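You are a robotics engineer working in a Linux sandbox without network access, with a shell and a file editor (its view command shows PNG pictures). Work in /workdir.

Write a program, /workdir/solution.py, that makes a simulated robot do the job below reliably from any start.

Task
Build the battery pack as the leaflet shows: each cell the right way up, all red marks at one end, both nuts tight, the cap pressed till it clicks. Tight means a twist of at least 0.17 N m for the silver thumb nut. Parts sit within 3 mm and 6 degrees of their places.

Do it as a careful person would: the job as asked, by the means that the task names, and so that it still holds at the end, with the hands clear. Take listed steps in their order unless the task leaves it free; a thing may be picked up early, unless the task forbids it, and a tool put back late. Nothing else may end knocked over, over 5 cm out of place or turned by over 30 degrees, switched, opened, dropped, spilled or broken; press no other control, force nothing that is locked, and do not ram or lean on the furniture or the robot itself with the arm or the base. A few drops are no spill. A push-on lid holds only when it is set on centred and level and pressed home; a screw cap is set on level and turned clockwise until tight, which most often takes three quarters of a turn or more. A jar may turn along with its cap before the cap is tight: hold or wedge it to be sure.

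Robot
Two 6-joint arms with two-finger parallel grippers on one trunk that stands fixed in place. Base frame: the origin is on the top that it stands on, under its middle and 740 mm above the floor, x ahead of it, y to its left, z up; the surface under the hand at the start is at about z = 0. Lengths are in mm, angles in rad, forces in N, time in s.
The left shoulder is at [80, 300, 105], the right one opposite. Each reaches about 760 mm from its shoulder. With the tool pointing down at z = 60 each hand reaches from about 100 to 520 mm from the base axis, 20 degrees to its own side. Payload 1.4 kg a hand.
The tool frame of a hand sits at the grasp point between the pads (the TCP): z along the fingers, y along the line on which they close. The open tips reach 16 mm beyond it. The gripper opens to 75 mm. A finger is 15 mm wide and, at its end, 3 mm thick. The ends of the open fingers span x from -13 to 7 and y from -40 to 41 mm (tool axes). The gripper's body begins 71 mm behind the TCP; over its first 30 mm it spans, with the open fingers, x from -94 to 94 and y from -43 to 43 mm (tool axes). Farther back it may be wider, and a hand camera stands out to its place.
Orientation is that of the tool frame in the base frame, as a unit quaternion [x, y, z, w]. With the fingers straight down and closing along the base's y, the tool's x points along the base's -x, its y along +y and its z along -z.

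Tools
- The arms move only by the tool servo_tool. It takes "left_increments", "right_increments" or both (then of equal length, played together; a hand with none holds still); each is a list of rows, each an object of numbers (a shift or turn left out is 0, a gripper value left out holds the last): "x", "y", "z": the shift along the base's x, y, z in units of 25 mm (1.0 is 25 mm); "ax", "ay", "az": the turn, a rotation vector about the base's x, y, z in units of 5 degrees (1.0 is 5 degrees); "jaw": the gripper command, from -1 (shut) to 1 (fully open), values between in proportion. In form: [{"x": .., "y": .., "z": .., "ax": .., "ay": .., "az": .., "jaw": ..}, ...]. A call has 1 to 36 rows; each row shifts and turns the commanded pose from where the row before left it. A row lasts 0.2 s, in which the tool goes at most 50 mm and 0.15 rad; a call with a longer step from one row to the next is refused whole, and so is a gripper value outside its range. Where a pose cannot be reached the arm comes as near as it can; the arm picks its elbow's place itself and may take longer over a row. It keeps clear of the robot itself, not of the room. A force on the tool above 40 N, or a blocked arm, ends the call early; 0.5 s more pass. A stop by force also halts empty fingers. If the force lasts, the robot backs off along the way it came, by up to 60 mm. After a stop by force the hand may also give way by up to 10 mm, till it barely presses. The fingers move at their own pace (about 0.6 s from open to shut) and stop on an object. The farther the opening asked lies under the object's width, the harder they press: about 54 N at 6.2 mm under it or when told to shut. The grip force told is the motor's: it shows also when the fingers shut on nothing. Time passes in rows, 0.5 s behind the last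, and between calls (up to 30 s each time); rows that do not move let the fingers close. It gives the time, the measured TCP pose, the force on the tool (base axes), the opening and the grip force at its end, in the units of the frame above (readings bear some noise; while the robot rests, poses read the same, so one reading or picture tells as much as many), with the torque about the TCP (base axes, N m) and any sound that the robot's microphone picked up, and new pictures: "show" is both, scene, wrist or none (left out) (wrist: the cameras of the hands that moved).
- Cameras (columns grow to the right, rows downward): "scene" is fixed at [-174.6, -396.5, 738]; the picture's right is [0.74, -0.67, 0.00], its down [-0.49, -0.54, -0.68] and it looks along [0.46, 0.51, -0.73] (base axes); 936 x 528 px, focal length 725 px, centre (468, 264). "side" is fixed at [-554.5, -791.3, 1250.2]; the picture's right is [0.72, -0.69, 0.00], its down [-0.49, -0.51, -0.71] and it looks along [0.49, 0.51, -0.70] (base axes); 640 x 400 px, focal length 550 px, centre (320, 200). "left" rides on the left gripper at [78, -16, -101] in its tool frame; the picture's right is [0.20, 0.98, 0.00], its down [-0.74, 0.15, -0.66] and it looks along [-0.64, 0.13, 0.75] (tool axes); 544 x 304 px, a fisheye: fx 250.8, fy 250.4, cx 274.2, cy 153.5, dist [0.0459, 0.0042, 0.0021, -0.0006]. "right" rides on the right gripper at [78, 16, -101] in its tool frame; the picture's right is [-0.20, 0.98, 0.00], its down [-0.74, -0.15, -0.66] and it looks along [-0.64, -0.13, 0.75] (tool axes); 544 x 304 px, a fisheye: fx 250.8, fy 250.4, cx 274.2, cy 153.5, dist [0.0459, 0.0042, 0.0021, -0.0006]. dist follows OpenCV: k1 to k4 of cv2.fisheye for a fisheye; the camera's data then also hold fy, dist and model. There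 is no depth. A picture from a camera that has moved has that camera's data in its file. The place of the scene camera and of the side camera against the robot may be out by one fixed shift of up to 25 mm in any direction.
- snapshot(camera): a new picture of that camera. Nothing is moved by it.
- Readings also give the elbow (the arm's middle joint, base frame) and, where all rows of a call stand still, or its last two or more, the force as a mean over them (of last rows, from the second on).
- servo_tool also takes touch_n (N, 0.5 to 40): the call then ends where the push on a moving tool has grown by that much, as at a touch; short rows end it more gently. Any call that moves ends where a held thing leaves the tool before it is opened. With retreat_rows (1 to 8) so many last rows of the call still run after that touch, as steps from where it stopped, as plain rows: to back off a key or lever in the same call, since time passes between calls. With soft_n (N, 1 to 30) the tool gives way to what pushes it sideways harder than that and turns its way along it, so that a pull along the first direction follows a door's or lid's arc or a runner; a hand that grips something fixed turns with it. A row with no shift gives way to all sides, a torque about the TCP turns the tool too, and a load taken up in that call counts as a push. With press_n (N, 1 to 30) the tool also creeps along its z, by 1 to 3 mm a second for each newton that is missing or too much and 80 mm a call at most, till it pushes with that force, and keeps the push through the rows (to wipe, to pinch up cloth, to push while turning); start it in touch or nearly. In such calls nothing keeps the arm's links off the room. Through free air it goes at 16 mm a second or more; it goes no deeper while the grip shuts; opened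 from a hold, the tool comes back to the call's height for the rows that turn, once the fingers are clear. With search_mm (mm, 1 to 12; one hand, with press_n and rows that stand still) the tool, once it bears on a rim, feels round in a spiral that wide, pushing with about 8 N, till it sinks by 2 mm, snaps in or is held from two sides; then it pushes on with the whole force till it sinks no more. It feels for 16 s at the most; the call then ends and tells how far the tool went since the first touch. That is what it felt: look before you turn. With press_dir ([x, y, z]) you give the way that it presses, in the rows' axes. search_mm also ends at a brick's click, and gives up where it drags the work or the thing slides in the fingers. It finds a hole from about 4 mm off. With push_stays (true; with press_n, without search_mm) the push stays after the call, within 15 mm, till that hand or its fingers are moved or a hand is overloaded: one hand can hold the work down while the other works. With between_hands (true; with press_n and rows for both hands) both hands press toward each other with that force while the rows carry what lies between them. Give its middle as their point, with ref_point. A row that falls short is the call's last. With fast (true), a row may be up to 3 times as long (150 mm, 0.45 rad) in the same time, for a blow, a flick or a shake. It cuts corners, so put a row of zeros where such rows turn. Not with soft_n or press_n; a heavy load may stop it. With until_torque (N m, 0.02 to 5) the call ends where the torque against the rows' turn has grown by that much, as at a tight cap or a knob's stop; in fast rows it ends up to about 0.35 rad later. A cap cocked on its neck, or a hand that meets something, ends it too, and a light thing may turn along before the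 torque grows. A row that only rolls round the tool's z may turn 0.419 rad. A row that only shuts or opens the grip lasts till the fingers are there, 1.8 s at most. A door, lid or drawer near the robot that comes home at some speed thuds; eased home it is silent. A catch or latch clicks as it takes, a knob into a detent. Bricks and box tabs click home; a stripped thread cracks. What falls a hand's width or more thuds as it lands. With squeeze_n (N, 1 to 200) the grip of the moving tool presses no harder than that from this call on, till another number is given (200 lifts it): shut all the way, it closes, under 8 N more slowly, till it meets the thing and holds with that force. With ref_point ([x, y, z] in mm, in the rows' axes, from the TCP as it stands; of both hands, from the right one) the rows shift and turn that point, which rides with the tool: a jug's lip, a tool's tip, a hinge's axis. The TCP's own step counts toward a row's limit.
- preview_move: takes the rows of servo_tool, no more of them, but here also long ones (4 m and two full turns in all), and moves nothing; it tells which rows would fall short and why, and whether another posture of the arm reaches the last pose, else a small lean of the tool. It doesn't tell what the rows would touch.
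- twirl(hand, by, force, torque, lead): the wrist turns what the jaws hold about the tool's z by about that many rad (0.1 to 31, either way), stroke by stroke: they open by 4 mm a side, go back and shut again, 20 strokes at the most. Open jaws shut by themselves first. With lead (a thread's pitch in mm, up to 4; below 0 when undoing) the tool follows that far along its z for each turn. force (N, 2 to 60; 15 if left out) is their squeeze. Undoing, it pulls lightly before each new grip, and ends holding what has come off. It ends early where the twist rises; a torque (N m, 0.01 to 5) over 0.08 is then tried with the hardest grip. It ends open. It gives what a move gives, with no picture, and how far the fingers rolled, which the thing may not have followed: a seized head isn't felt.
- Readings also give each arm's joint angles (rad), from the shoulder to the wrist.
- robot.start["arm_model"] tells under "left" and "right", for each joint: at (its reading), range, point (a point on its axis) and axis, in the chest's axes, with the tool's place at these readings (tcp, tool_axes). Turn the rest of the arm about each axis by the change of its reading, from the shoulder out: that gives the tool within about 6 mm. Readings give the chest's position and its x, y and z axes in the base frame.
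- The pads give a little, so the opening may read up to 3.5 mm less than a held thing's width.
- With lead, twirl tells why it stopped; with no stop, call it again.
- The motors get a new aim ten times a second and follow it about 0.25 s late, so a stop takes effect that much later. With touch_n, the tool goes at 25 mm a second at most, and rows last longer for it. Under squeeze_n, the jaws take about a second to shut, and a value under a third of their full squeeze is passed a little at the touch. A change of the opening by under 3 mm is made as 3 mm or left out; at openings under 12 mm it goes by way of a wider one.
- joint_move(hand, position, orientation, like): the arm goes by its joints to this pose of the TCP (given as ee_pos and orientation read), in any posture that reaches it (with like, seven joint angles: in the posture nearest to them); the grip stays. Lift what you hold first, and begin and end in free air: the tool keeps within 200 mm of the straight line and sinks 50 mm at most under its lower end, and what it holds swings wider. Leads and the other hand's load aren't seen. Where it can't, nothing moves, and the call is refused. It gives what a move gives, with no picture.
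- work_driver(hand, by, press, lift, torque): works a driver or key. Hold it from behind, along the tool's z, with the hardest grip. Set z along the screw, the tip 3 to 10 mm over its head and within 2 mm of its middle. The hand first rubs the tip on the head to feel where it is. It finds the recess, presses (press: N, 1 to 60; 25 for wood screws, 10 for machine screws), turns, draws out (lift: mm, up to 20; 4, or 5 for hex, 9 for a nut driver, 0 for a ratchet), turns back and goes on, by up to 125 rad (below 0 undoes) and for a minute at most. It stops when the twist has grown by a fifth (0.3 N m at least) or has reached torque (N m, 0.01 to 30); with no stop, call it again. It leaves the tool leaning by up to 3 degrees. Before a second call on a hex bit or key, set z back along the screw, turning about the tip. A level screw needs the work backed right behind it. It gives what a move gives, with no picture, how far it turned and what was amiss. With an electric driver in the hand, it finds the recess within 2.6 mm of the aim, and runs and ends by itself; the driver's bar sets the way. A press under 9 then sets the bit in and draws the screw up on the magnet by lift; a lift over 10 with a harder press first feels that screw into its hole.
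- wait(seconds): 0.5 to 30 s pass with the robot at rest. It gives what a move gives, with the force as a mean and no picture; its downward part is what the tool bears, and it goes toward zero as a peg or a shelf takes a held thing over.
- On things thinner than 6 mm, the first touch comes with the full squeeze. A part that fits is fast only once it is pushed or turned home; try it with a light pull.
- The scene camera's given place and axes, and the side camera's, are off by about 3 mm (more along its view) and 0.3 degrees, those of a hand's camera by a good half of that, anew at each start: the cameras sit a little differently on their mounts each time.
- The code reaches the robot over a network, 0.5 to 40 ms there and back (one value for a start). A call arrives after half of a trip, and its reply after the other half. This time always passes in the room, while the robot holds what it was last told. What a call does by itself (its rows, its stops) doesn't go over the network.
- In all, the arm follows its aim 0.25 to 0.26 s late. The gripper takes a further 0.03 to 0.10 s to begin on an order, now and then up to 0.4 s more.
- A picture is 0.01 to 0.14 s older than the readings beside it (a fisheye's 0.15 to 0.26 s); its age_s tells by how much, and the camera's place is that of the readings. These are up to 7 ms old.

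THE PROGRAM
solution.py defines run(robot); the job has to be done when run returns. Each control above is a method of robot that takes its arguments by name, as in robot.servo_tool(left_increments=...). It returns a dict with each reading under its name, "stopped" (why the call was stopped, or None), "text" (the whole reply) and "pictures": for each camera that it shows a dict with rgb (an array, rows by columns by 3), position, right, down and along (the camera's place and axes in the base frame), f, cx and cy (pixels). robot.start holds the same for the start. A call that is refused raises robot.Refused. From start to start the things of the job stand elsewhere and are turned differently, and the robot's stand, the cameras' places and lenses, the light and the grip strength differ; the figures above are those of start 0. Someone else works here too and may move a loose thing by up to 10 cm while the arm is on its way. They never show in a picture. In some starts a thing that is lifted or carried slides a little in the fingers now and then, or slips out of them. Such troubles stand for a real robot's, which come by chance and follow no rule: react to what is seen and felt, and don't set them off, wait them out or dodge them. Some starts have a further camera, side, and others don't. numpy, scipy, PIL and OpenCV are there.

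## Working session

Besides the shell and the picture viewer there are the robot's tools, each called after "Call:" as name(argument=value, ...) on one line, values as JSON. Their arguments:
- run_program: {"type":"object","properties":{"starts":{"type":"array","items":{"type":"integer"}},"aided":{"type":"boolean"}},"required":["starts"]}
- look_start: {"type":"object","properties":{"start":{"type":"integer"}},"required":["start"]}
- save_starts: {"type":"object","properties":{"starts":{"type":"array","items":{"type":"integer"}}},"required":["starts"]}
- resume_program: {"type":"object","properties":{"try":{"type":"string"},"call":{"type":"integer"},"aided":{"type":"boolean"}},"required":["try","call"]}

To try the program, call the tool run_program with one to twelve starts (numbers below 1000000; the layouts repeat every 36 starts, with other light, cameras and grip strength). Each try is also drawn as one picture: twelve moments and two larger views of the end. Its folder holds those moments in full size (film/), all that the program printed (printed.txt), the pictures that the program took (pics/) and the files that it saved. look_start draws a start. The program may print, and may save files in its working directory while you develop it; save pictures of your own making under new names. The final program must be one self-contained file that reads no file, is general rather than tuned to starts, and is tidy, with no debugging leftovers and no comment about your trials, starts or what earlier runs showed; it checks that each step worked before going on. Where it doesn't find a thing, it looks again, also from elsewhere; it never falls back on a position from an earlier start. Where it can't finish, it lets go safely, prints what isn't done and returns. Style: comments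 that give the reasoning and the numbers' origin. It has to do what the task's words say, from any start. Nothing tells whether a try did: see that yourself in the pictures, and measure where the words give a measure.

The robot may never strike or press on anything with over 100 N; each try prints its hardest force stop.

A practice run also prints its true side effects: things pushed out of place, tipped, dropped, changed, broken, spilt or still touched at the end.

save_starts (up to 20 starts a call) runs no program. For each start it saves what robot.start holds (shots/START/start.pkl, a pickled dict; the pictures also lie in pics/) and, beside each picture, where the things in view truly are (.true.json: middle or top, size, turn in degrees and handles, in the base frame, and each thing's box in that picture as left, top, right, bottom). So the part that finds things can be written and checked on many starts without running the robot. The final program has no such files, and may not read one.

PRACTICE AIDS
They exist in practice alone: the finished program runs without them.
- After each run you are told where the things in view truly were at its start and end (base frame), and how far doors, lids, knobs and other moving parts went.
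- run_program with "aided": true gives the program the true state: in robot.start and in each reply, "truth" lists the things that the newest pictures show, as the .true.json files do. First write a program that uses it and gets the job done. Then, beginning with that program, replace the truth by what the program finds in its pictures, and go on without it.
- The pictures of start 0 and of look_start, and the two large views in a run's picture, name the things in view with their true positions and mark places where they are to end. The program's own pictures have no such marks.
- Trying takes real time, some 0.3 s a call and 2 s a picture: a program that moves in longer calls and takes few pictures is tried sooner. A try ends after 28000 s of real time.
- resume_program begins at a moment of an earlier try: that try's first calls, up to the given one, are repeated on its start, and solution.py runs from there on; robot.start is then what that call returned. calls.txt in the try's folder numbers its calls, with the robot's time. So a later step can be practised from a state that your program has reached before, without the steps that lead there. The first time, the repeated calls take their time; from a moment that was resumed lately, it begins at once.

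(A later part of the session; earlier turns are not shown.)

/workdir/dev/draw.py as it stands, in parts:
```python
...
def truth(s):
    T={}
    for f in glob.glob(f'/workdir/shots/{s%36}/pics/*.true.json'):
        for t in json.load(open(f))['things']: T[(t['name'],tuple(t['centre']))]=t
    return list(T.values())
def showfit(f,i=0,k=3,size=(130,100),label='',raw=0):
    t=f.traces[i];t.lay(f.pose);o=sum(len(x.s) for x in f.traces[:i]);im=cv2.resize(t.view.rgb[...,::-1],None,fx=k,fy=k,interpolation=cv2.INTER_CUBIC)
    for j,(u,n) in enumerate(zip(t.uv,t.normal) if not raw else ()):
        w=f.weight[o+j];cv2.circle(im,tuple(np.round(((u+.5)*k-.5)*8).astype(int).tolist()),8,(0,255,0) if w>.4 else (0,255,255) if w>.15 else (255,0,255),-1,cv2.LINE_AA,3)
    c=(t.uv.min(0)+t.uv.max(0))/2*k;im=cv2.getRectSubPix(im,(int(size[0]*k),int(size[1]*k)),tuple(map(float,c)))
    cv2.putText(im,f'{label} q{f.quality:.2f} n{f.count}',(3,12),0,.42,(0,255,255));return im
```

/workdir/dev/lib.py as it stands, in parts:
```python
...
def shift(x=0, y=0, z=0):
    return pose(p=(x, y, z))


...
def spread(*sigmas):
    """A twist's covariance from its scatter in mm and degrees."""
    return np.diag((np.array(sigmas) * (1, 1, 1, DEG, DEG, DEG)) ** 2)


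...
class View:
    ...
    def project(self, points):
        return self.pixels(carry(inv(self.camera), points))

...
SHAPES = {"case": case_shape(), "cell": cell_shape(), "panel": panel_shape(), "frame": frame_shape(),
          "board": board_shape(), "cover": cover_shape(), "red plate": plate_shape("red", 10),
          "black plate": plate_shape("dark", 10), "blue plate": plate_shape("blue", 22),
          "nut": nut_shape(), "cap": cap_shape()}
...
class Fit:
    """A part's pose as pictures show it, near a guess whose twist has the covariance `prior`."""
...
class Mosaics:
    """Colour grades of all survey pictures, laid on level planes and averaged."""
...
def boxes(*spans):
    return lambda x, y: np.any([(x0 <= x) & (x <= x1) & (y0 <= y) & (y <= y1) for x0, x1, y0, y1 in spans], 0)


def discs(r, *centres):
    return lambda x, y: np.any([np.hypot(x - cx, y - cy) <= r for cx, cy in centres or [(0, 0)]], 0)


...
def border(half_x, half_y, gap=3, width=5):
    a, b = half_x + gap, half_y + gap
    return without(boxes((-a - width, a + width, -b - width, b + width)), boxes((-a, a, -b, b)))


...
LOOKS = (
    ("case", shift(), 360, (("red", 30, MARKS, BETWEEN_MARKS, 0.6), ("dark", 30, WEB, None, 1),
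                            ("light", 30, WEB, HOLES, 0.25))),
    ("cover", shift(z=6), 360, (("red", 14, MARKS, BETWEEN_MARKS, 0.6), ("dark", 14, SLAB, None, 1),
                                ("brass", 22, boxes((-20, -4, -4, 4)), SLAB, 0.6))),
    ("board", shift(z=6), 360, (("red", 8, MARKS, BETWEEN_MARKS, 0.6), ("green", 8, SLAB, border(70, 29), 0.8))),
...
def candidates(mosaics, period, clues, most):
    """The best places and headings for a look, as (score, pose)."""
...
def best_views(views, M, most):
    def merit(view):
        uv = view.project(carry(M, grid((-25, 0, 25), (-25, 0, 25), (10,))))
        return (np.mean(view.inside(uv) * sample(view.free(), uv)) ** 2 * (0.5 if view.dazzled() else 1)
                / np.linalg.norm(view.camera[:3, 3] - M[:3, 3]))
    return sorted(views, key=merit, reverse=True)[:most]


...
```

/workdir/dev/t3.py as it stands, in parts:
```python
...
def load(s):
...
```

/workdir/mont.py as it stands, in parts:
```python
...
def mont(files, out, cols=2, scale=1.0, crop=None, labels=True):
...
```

View /workdir/v/a.png

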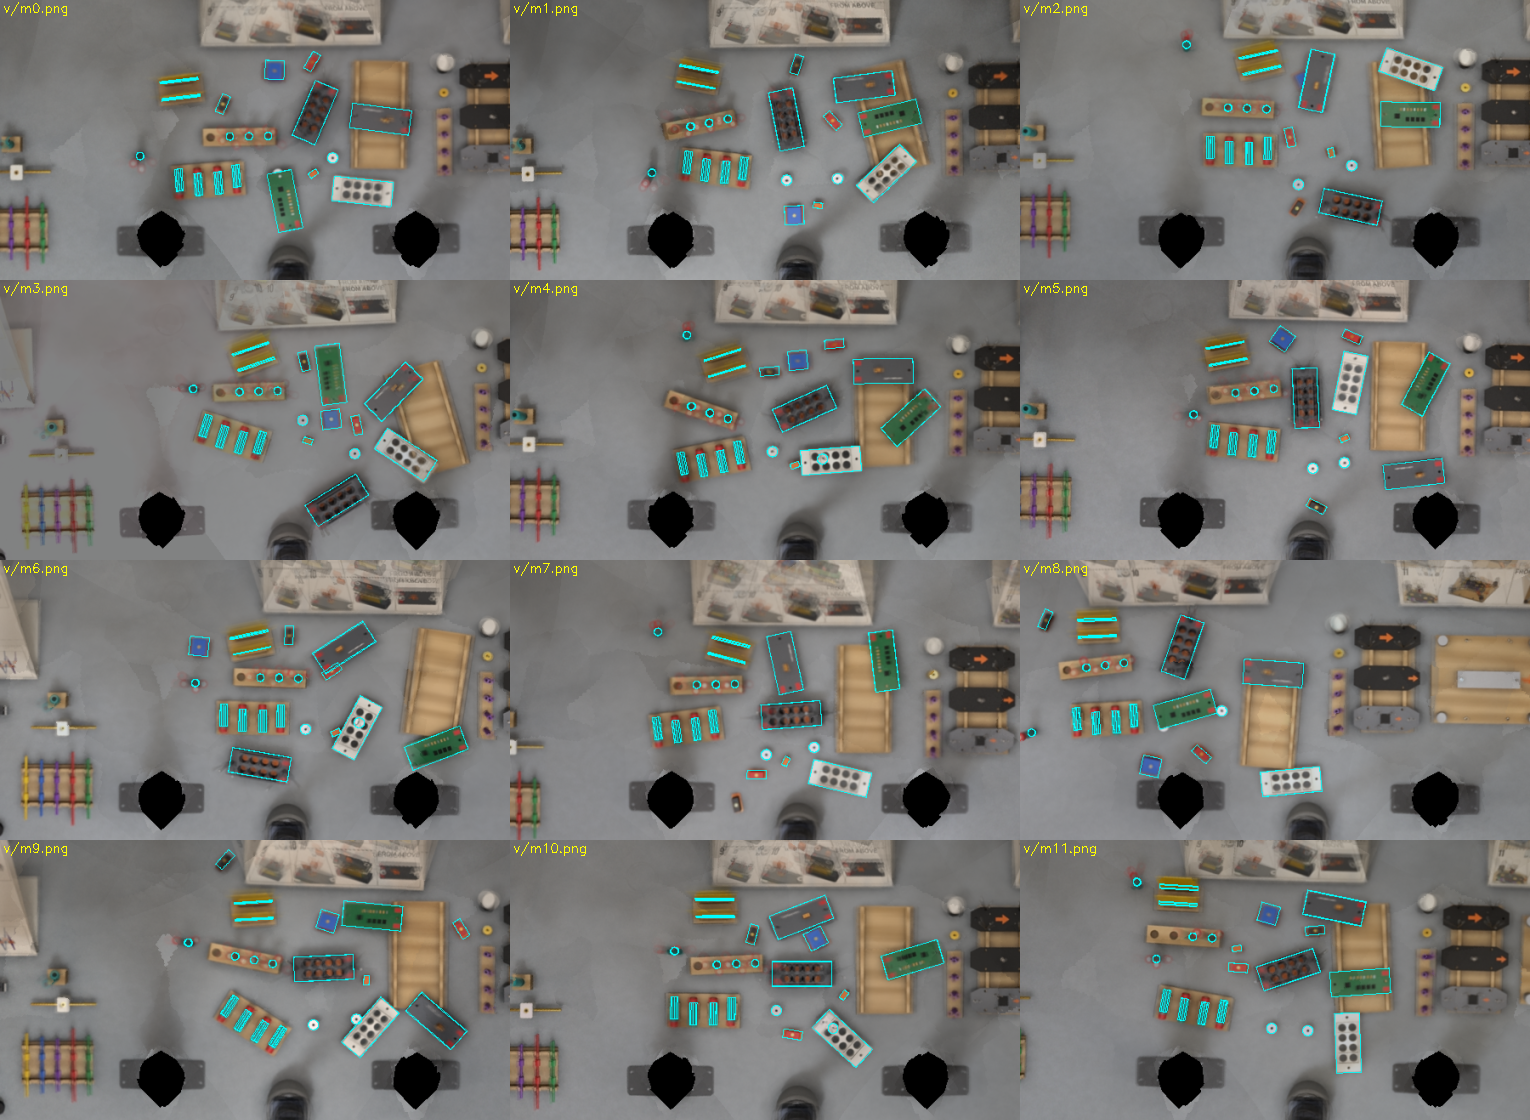

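```bash
cd /workdir && cat > dev/t5.py <<'E'
from t3 import *
ims=[]
for s,kinds in ((2,('black plate',)),(7,('black plate',)),(4,('blue plate','black plate','red plate'))):
    b,views=load(s);m=Mosaics(views)
    for kind,rest,period,clues in LOOKS:
        if kind in kinds:
            c=candidates(m,period,clues,6);print(s,kind,[(round(a,2),M[:2,3].round()) for a,M in c])
            fs=[Fit(best_views(views,M,4),SHAPES[kind],M@rest,spread(2,2,3,4,4,5),[],1.2) for a,M in c];print([round(f.quality,2) for f in fs])
            f=max(fs,key=lambda f:f.quality)
            for i in range(len(f.traces)): ims+=[showfit(f,i,4,(46,40),raw=1),showfit(f,i,4,(46,40))]
mont(ims,'/workdir/v/a.png',8,1)
E
./py dev/t5.py
```

```text
2 black plate [(0.72, array([556., -70.])), (0.52, array([ 356., -554.])), (0.5, array([ 560., -650.])), (0.47, array([156., 716.])), (0.47, array([304., 630.])), (0.46, array([568., -36.]))]
[0.21, 0.22, 0.11, 0.18, 0.16, 0.16]
7 black plate [(0.64, array([ 88., 744.])), (0.62, array([492., -24.])), (0.61, array([ 516., -650.])), (0.57, array([ 290., -502.])), (0.56, array([ 96., 762.])), (0.55, array([252., 668.]))]
[0.2, 0.19, 0.2, 0.21, 0.17, 0.13]
4 red plate [(0.88, array([464., -84.])), (0.61, array([ 70., 612.])), (0.55, array([ 52., 614.])), (0.54, array([154., 612.])), (0.54, array([106., 612.])), (0.51, array([212., 234.]))]
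[0.7, 0.19, 0.18, 0.15, 0.32, 0.24]
4 blue plate [(0.79, array([428.,   2.])), (0.5, array([430., -16.])), (0.47, array([426.,  20.])), (0.43, array([446.,   0.])), (0.42, array([410.,   0.])), (0.35, array([444.,  18.]))]
[0.46, 0.14, 0.15, 0.06, 0.08, 0.06]
4 black plate [(0.96, array([402.,  68.])), (0.69, array([544., -76.])), (0.64, array([312., 644.])), (0.58, array([296., 632.])), (0.53, array([556., -44.])), (0.52, array([ 544., -658.]))]
[0.66, 0.22, 0.14, 0.13, 0.17, 0.1]
```

View /workdir/v/a.png

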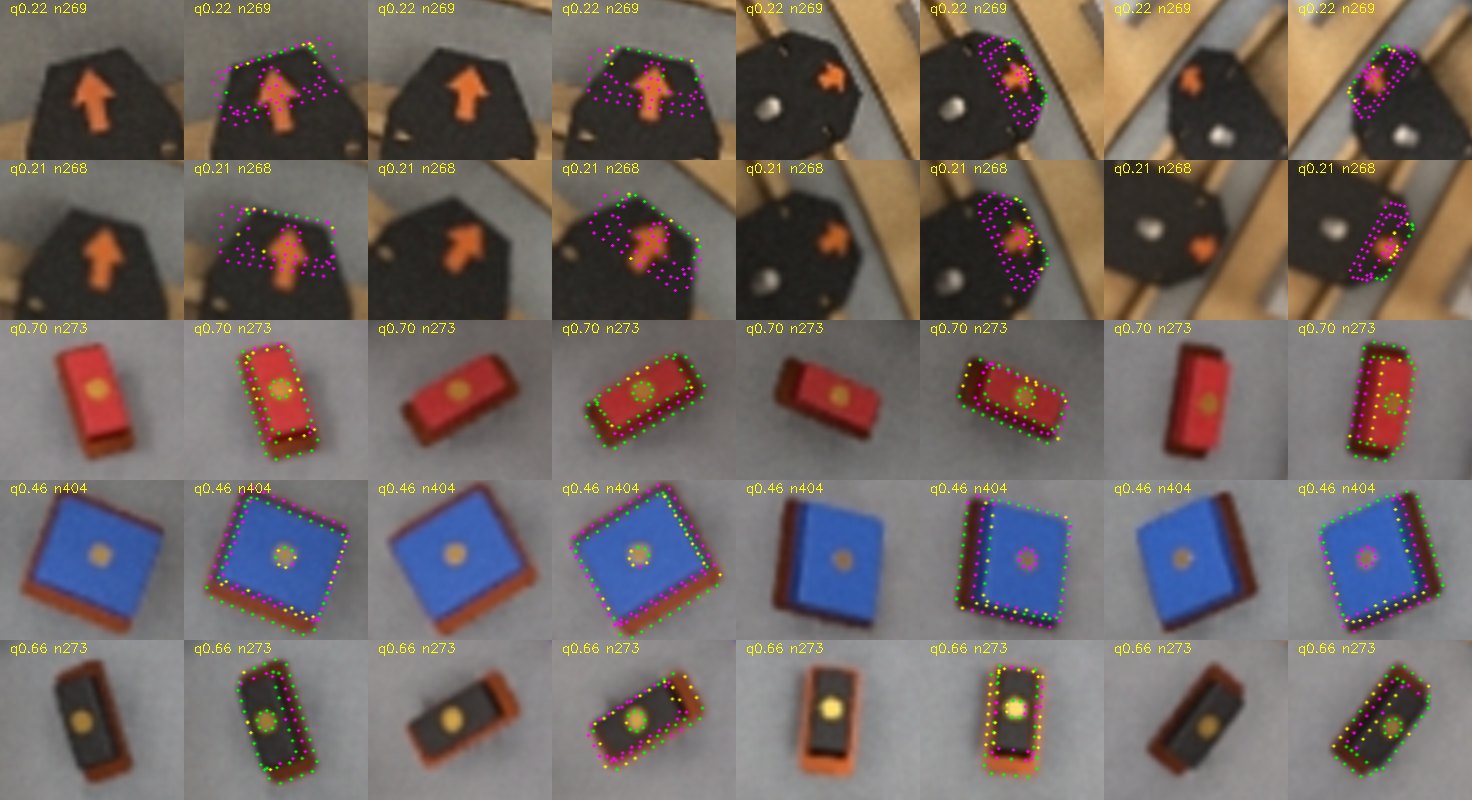

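```bash
cd /workdir && cat > dev/t6.py <<'E'
from t3 import *
import lib
V={'old':(("black", 8, boxes((-7, 7, -18, 18)), border(10, 22), 0.7),("brass", 8, discs(4), boxes((-6, 6, 7, 17), (-6, 6, -17, -7)), 0.4)),
 'z12':(("black", 12, boxes((-7, 7, -16, 16)), border(10, 22), 0.7),("brass", 12, discs(4), boxes((-6, 6, 7, 16), (-6, 6, -16, -7)), 0.4)),
 'tab':(("black", 12, boxes((-7, 7, -16, 16)), border(10, 22), 0.6),("brass", 12, discs(4), boxes((-6, 6, 7, 16), (-6, 6, -16, -7)), 0.3),("table",12,border(10,22,6),boxes((-10,10,-22,22)),.7)),
 'cop':(("dark", 12, boxes((-7, 7, -16, 16)), None, 0.7),("light",12,border(10,22,4),boxes((-10,10,-22,22)),.45),("brass", 12, discs(4), boxes((-6, 6, 7, 16), (-6, 6, -16, -7)), 0.3)),
}
for s in map(int,sys.argv[1:]):
    b,views=load(s);m=Mosaics(views);T=[t for t in truth(s) if 'black c' in t['name']][0]['centre'];o=''
    for k,clues in V.items():
        c=candidates(m,180,clues,14);r=[(i,round(a,2)) for i,(a,M) in enumerate(c) if np.linalg.norm(M[:2,3]-T[:2])<22];o+=f' {k} {r[:1]}'
    if r: o+=f" q{Fit(best_views(views,c[r[0][0]][1],4),SHAPES['black plate'],c[r[0][0]][1],spread(2,2,3,4,4,5),[],1.2).quality:.2f}"
    print(s,T,o,flush=True)
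E
(./py dev/t6.py 0 1 2 3 4 5 > v/o1.txt 2>&1 &  ./py dev/t6.py 6 7 8 9 10 11 > v/o2.txt 2>&1; wait); cat v/o1.txt v/o2.txt
```

```text
0 [385.0, 151.0, 6.0]  old [(0, 0.89)] z12 [(0, 0.87)] tab [(0, 0.93)] cop [(1, 0.91)] q0.61
1 [480.0, -4.0, 6.0]  old [(0, 1.03)] z12 [(0, 1.0)] tab [(0, 1.02)] cop [(0, 1.02)] q0.45
2 [120.0, 26.0, 6.0]  old [] z12 [] tab [(1, 0.58)] cop []
3 [434.0, -47.0, 6.0]  old [(0, 1.03)] z12 [(0, 1.01)] tab [(0, 1.09)] cop [(0, 1.07)] q0.60
4 [407.0, 73.0, 6.0]  old [(0, 0.96)] z12 [(0, 0.89)] tab [(0, 1.0)] cop [(1, 0.94)] q0.67
5 [85.0, -16.0, 6.0]  old [(0, 0.94)] z12 [(0, 0.97)] tab [(0, 1.11)] cop [(0, 1.05)] q0.70
6 [453.0, 0.0, 6.0]  old [(0, 0.98)] z12 [(0, 0.93)] tab [(0, 0.94)] cop [(1, 0.99)] q0.59
7 [48.0, 146.0, 6.0]  old [] z12 [] tab [(7, 0.49)] cop []
8 [477.0, 624.0, 6.0]  old [(0, 1.11)] z12 [(0, 1.12)] tab [(0, 1.2)] cop [(0, 1.15)] q0.57
9 [574.0, 152.0, 6.0]  old [(0, 1.01)] z12 [(0, 0.98)] tab [(0, 1.01)] cop [(0, 1.03)] q0.55
10 [409.0, 108.0, 6.0]  old [(0, 1.02)] z12 [(0, 0.99)] tab [(0, 1.02)] cop [(1, 0.97)] q0.67
11 [406.0, -6.0, 6.0]  old [(0, 0.97)] z12 [(0, 0.95)] tab [(0, 1.02)] cop [(2, 0.91)] q0.64
```

```bash
cd /workdir && cat > dev/t7.py <<'E'
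from t3 import *
ims=[]
for s in (2,7):
    b,views=load(s);T=[t for t in truth(s) if 'black c' in t['name']][0];print(T);M=shift(*T['centre'])
    for v in best_views(views,M,8):
        ims.append(cv2.resize(cv2.getRectSubPix(v.rgb[...,::-1].copy(),(46,46),tuple(map(float,v.project(M[:3,3])))),None,fx=4,fy=4,interpolation=cv2.INTER_CUBIC))
mont(ims,'/workdir/v/a.png',8,1)
import collections
for s in range(36):
    print(s,[(t['name'].split()[0],t['tilt'],t['foot_top_z']) for t in truth(s) if t['tilt']>3 and 'teal' not in t['name'] or 'teal' in t['name'] and 5<t['tilt']<85 or 'teal' in t['name'] and t['tilt']>95])
E
./py dev/t7.py | sed "s/, /,/g;s/'//g;s/\.0//g"
```

```text
{name: black contact plate,centre: [120,26,6],size: [20,45,12],yaw: -122,tilt: 0,foot_top_z: [0,12]}
{name: black contact plate,centre: [48,146,6],size: [20,45,12],yaw: 102,tilt: 0,foot_top_z: [0,12]}
0 [(green,6,[0,19])]
1 [(white,14,[0,32])]
2 [(white,5,[6,31]),(green,5,[6,24])]
3 [(white,11,[0,35])]
4 [(green,12,[0,34])]
5 [(green,15,[0,34])]
6 [(white,4,[9,26]),(green,8,[0,24])]
7 [(green,13,[5,28])]
8 [(white,6,[0,17])]
9 [(white,11,[0,25]),(green,7,[0,23])]
10 [(white,7,[0,28]),(green,11,[0,33])]
11 []
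12 [(green,5,[0,12])]
13 [(white,12,[0,22])]
14 []
15 [(white,9,[0,30])]
16 [(white,15,[0,30]),(green,10,[0,29])]
17 []
18 [(green,15,[0,31])]
19 [(grey,15,[0,47])]
20 [(white,12,[0,31])]
21 [(white,12,[0,37])]
22 [(blue,180,[0,12]),(green,6,[0,12]),(grey,12,[0,35])]
23 [(white,4,[0,20])]
24 [(green,11,[0,26])]
25 [(white,6,[0,26]),(green,7,[0,21])]
26 [(white,4,[0,17])]
27 []
28 [(white,6,[0,26])]
29 [(white,9,[0,33]),(green,6,[0,20])]
30 [(white,8,[0,31]),(green,8,[5,23])]
31 []
32 [(green,19,[0,27])]
33 [(white,10,[0,36])]
34 [(white,7,[0,29])]
35 [(green,11,[6,23])]
```

View /workdir/v/a.png

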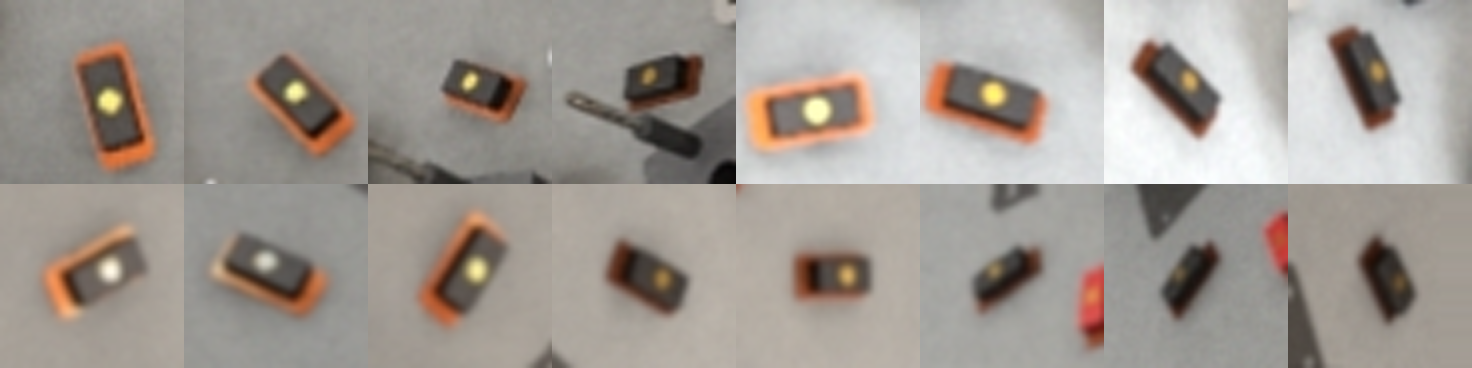

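```bash
cd /workdir && ./py - <<'E'
s=open('dev/t6.py').read()
a=s.index('V={');b=s.index('for s in map')
s=s[:a]+'''COLOURS['bright']=lambda h,s,v:v
E_=boxes((-6, 6, 7, 16), (-6, 6, -16, -7));TB=("table",12,border(10,22,6),boxes((-10,10,-22,22)),.7)
V={'a':(("dark", 12, E_, None, 0.8),("bright", 12, discs(4), E_, 0.35),TB),
 'b':(("black", 12, E_, border(10, 22), 0.6),("bright", 12, discs(4), E_, 0.35),TB),
 'c':(("black", 12, E_, None, 0.6),("bright", 12, discs(4), E_, 0.35),("copper",12,border(7,16,0,7),E_,.25)),
 'd':(("black", 12, E_, None, 0.6),("bright", 12, discs(4), E_, 0.35),("copper",12,border(7,16,0,7),E_,.25),TB),
}
'''+s[b:]
s=s.replace("o+=f' {k} {r[:1]}'","o+=f' {k} {r[:1]}/{c[1][0]:.2f}'")
open('dev/t6.py','w').write(s)
E
(./py dev/t6.py 2 1 3 4  > v/o1.txt 2>&1 &  ./py dev/t6.py 7 6 9 11 > v/o2.txt 2>&1; wait); cat v/o1.txt v/o2.txt
```

```text
2 [120.0, 26.0, 6.0]  a [(0, 1.16)]/0.97 b [(0, 1.05)]/0.93 c [(0, 0.94)]/0.92 d [(0, 1.0)]/0.72 q0.60
1 [480.0, -4.0, 6.0]  a [(0, 0.94)]/0.93 b [(0, 0.95)]/0.87 c [(3, 0.78)]/0.87 d [(0, 0.81)]/0.58 q0.46
3 [434.0, -47.0, 6.0]  a [(0, 1.13)]/0.96 b [(0, 1.16)]/0.92 c [(0, 0.95)]/0.92 d [(0, 0.98)]/0.71 q0.59
4 [407.0, 73.0, 6.0]  a []/0.91 b [(5, 0.74)]/0.83 c []/0.90 d [(1, 0.66)]/0.66 q0.68
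7 [48.0, 146.0, 6.0]  a [(0, 1.06)]/0.97 b [(2, 0.82)]/0.83 c [(8, 0.78)]/0.94 d [(0, 0.78)]/0.72 q0.53
6 [453.0, 0.0, 6.0]  a [(1, 0.93)]/0.93 b [(1, 0.93)]/0.93 c [(3, 0.88)]/0.89 d [(0, 0.86)]/0.75 q0.57
9 [574.0, 152.0, 6.0]  a [(2, 0.93)]/0.96 b [(1, 0.93)]/0.93 c [(11, 0.66)]/0.89 d [(2, 0.68)]/0.73 q0.56
11 [406.0, -6.0, 6.0]  a [(0, 1.0)]/0.94 b [(0, 1.05)]/0.89 c [(3, 0.89)]/0.90 d [(0, 0.88)]/0.71 q0.68
```

```bash
cd /workdir && grep -h -B1 "# seated" runs/01[1-9]*/trace.txt runs/02*/trace.txt | grep -v '^--' | paste - - | sed 's/ \+# //g; s/, /,/g; s/ sd\[[^]]*\]//; s/ d\[.*\t/ /' | awk '{$1="";print}' | sort | cut -c1-110 | head -70
```

```text
 l blue plate q0.84 n85 ok seated [-0.1 -0.2 0.7] [ 0.2 -1.3 -0.3]
 l cell q0.59 n29 ok seated [-0.1 0.2 0.4] [0.1 0.2 0. ]
 l cell q0.71 n50 ok seated [0. 0.1 0.1] [ 0.1 0. -0. ]
 l cell q0.71 n51 ok seated [ 0. 0.1 -0.4] [-0.1 0. -0. ]
 l cell q0.76 n32 ok seated [-0.1 -0. -1.2] [ 0. -0.2 0. ]
 l cell q0.84 n46 ok seated [-0. 0.4 0.2] [-0.1 -0.2 -0. ]
 l panel q0.93 n21 ok seated [-0. -0.1 -1.1] [ 0.4 -0.1 -0.1]
 l panel q1.00 n17 ok seated [-0. 0.1 0.4] [-0. 0.1 -0.2]
 r black plate q0.42 n53 BAD seated [0. 0. 0.] [0. 0. 0.]
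 r black plate q0.64 n52 ok seated [-0.3 -0.7 0.9] [-0.7 1.7 0.9]
 r blue plate q0.61 n86 ok seated [-0.6 0.4 -0.4] [-0. -0.4 0.2]
 r board q0.82 n143 ok seated [ 0. 0. -0.7] [0.2 0.3 0.2]
 r board q0.85 n143 ok seated [-0.2 -0.1 4.7] [ 0. 0.3 -0. ]
 r cell q0.54 n29 ok seated [0. 0. 1.3] [ 0. 0.2 -0. ]
 r cell q0.58 n36 ok seated [ 0.1 -0.1 -0.9] [-0.1 0. -0. ]
 r cell q0.64 n26 ok seated [-0.1 -0.1 0.3] [ 0.1 -0.1 -0. ]
 r cover q0.74 n85 ok seated True [ 0.6 0.2 -0.4] [ 0.6 0. -0.1]
 r cover q0.79 n141 ok seated [-0.2 0. -0.8] [-0.4 0. 0.1]
 r cover q0.82 n143 ok seated [-0.2 0.1 3.3] [-0.2 -0.2 -0.2]
 r frame q0.87 n92 ok seated [-0.4 -0.4 3. ] [-0.2 0.1 -0.1]
 r red plate q0.64 n62 ok seated [0.1 0.7 2.3] [-0.1 -0.3 -0. ]
 r red plate q0.70 n62 ok seated [-0.2 -0.6 -0.2] [-0.4 -2.5 0. ]
```

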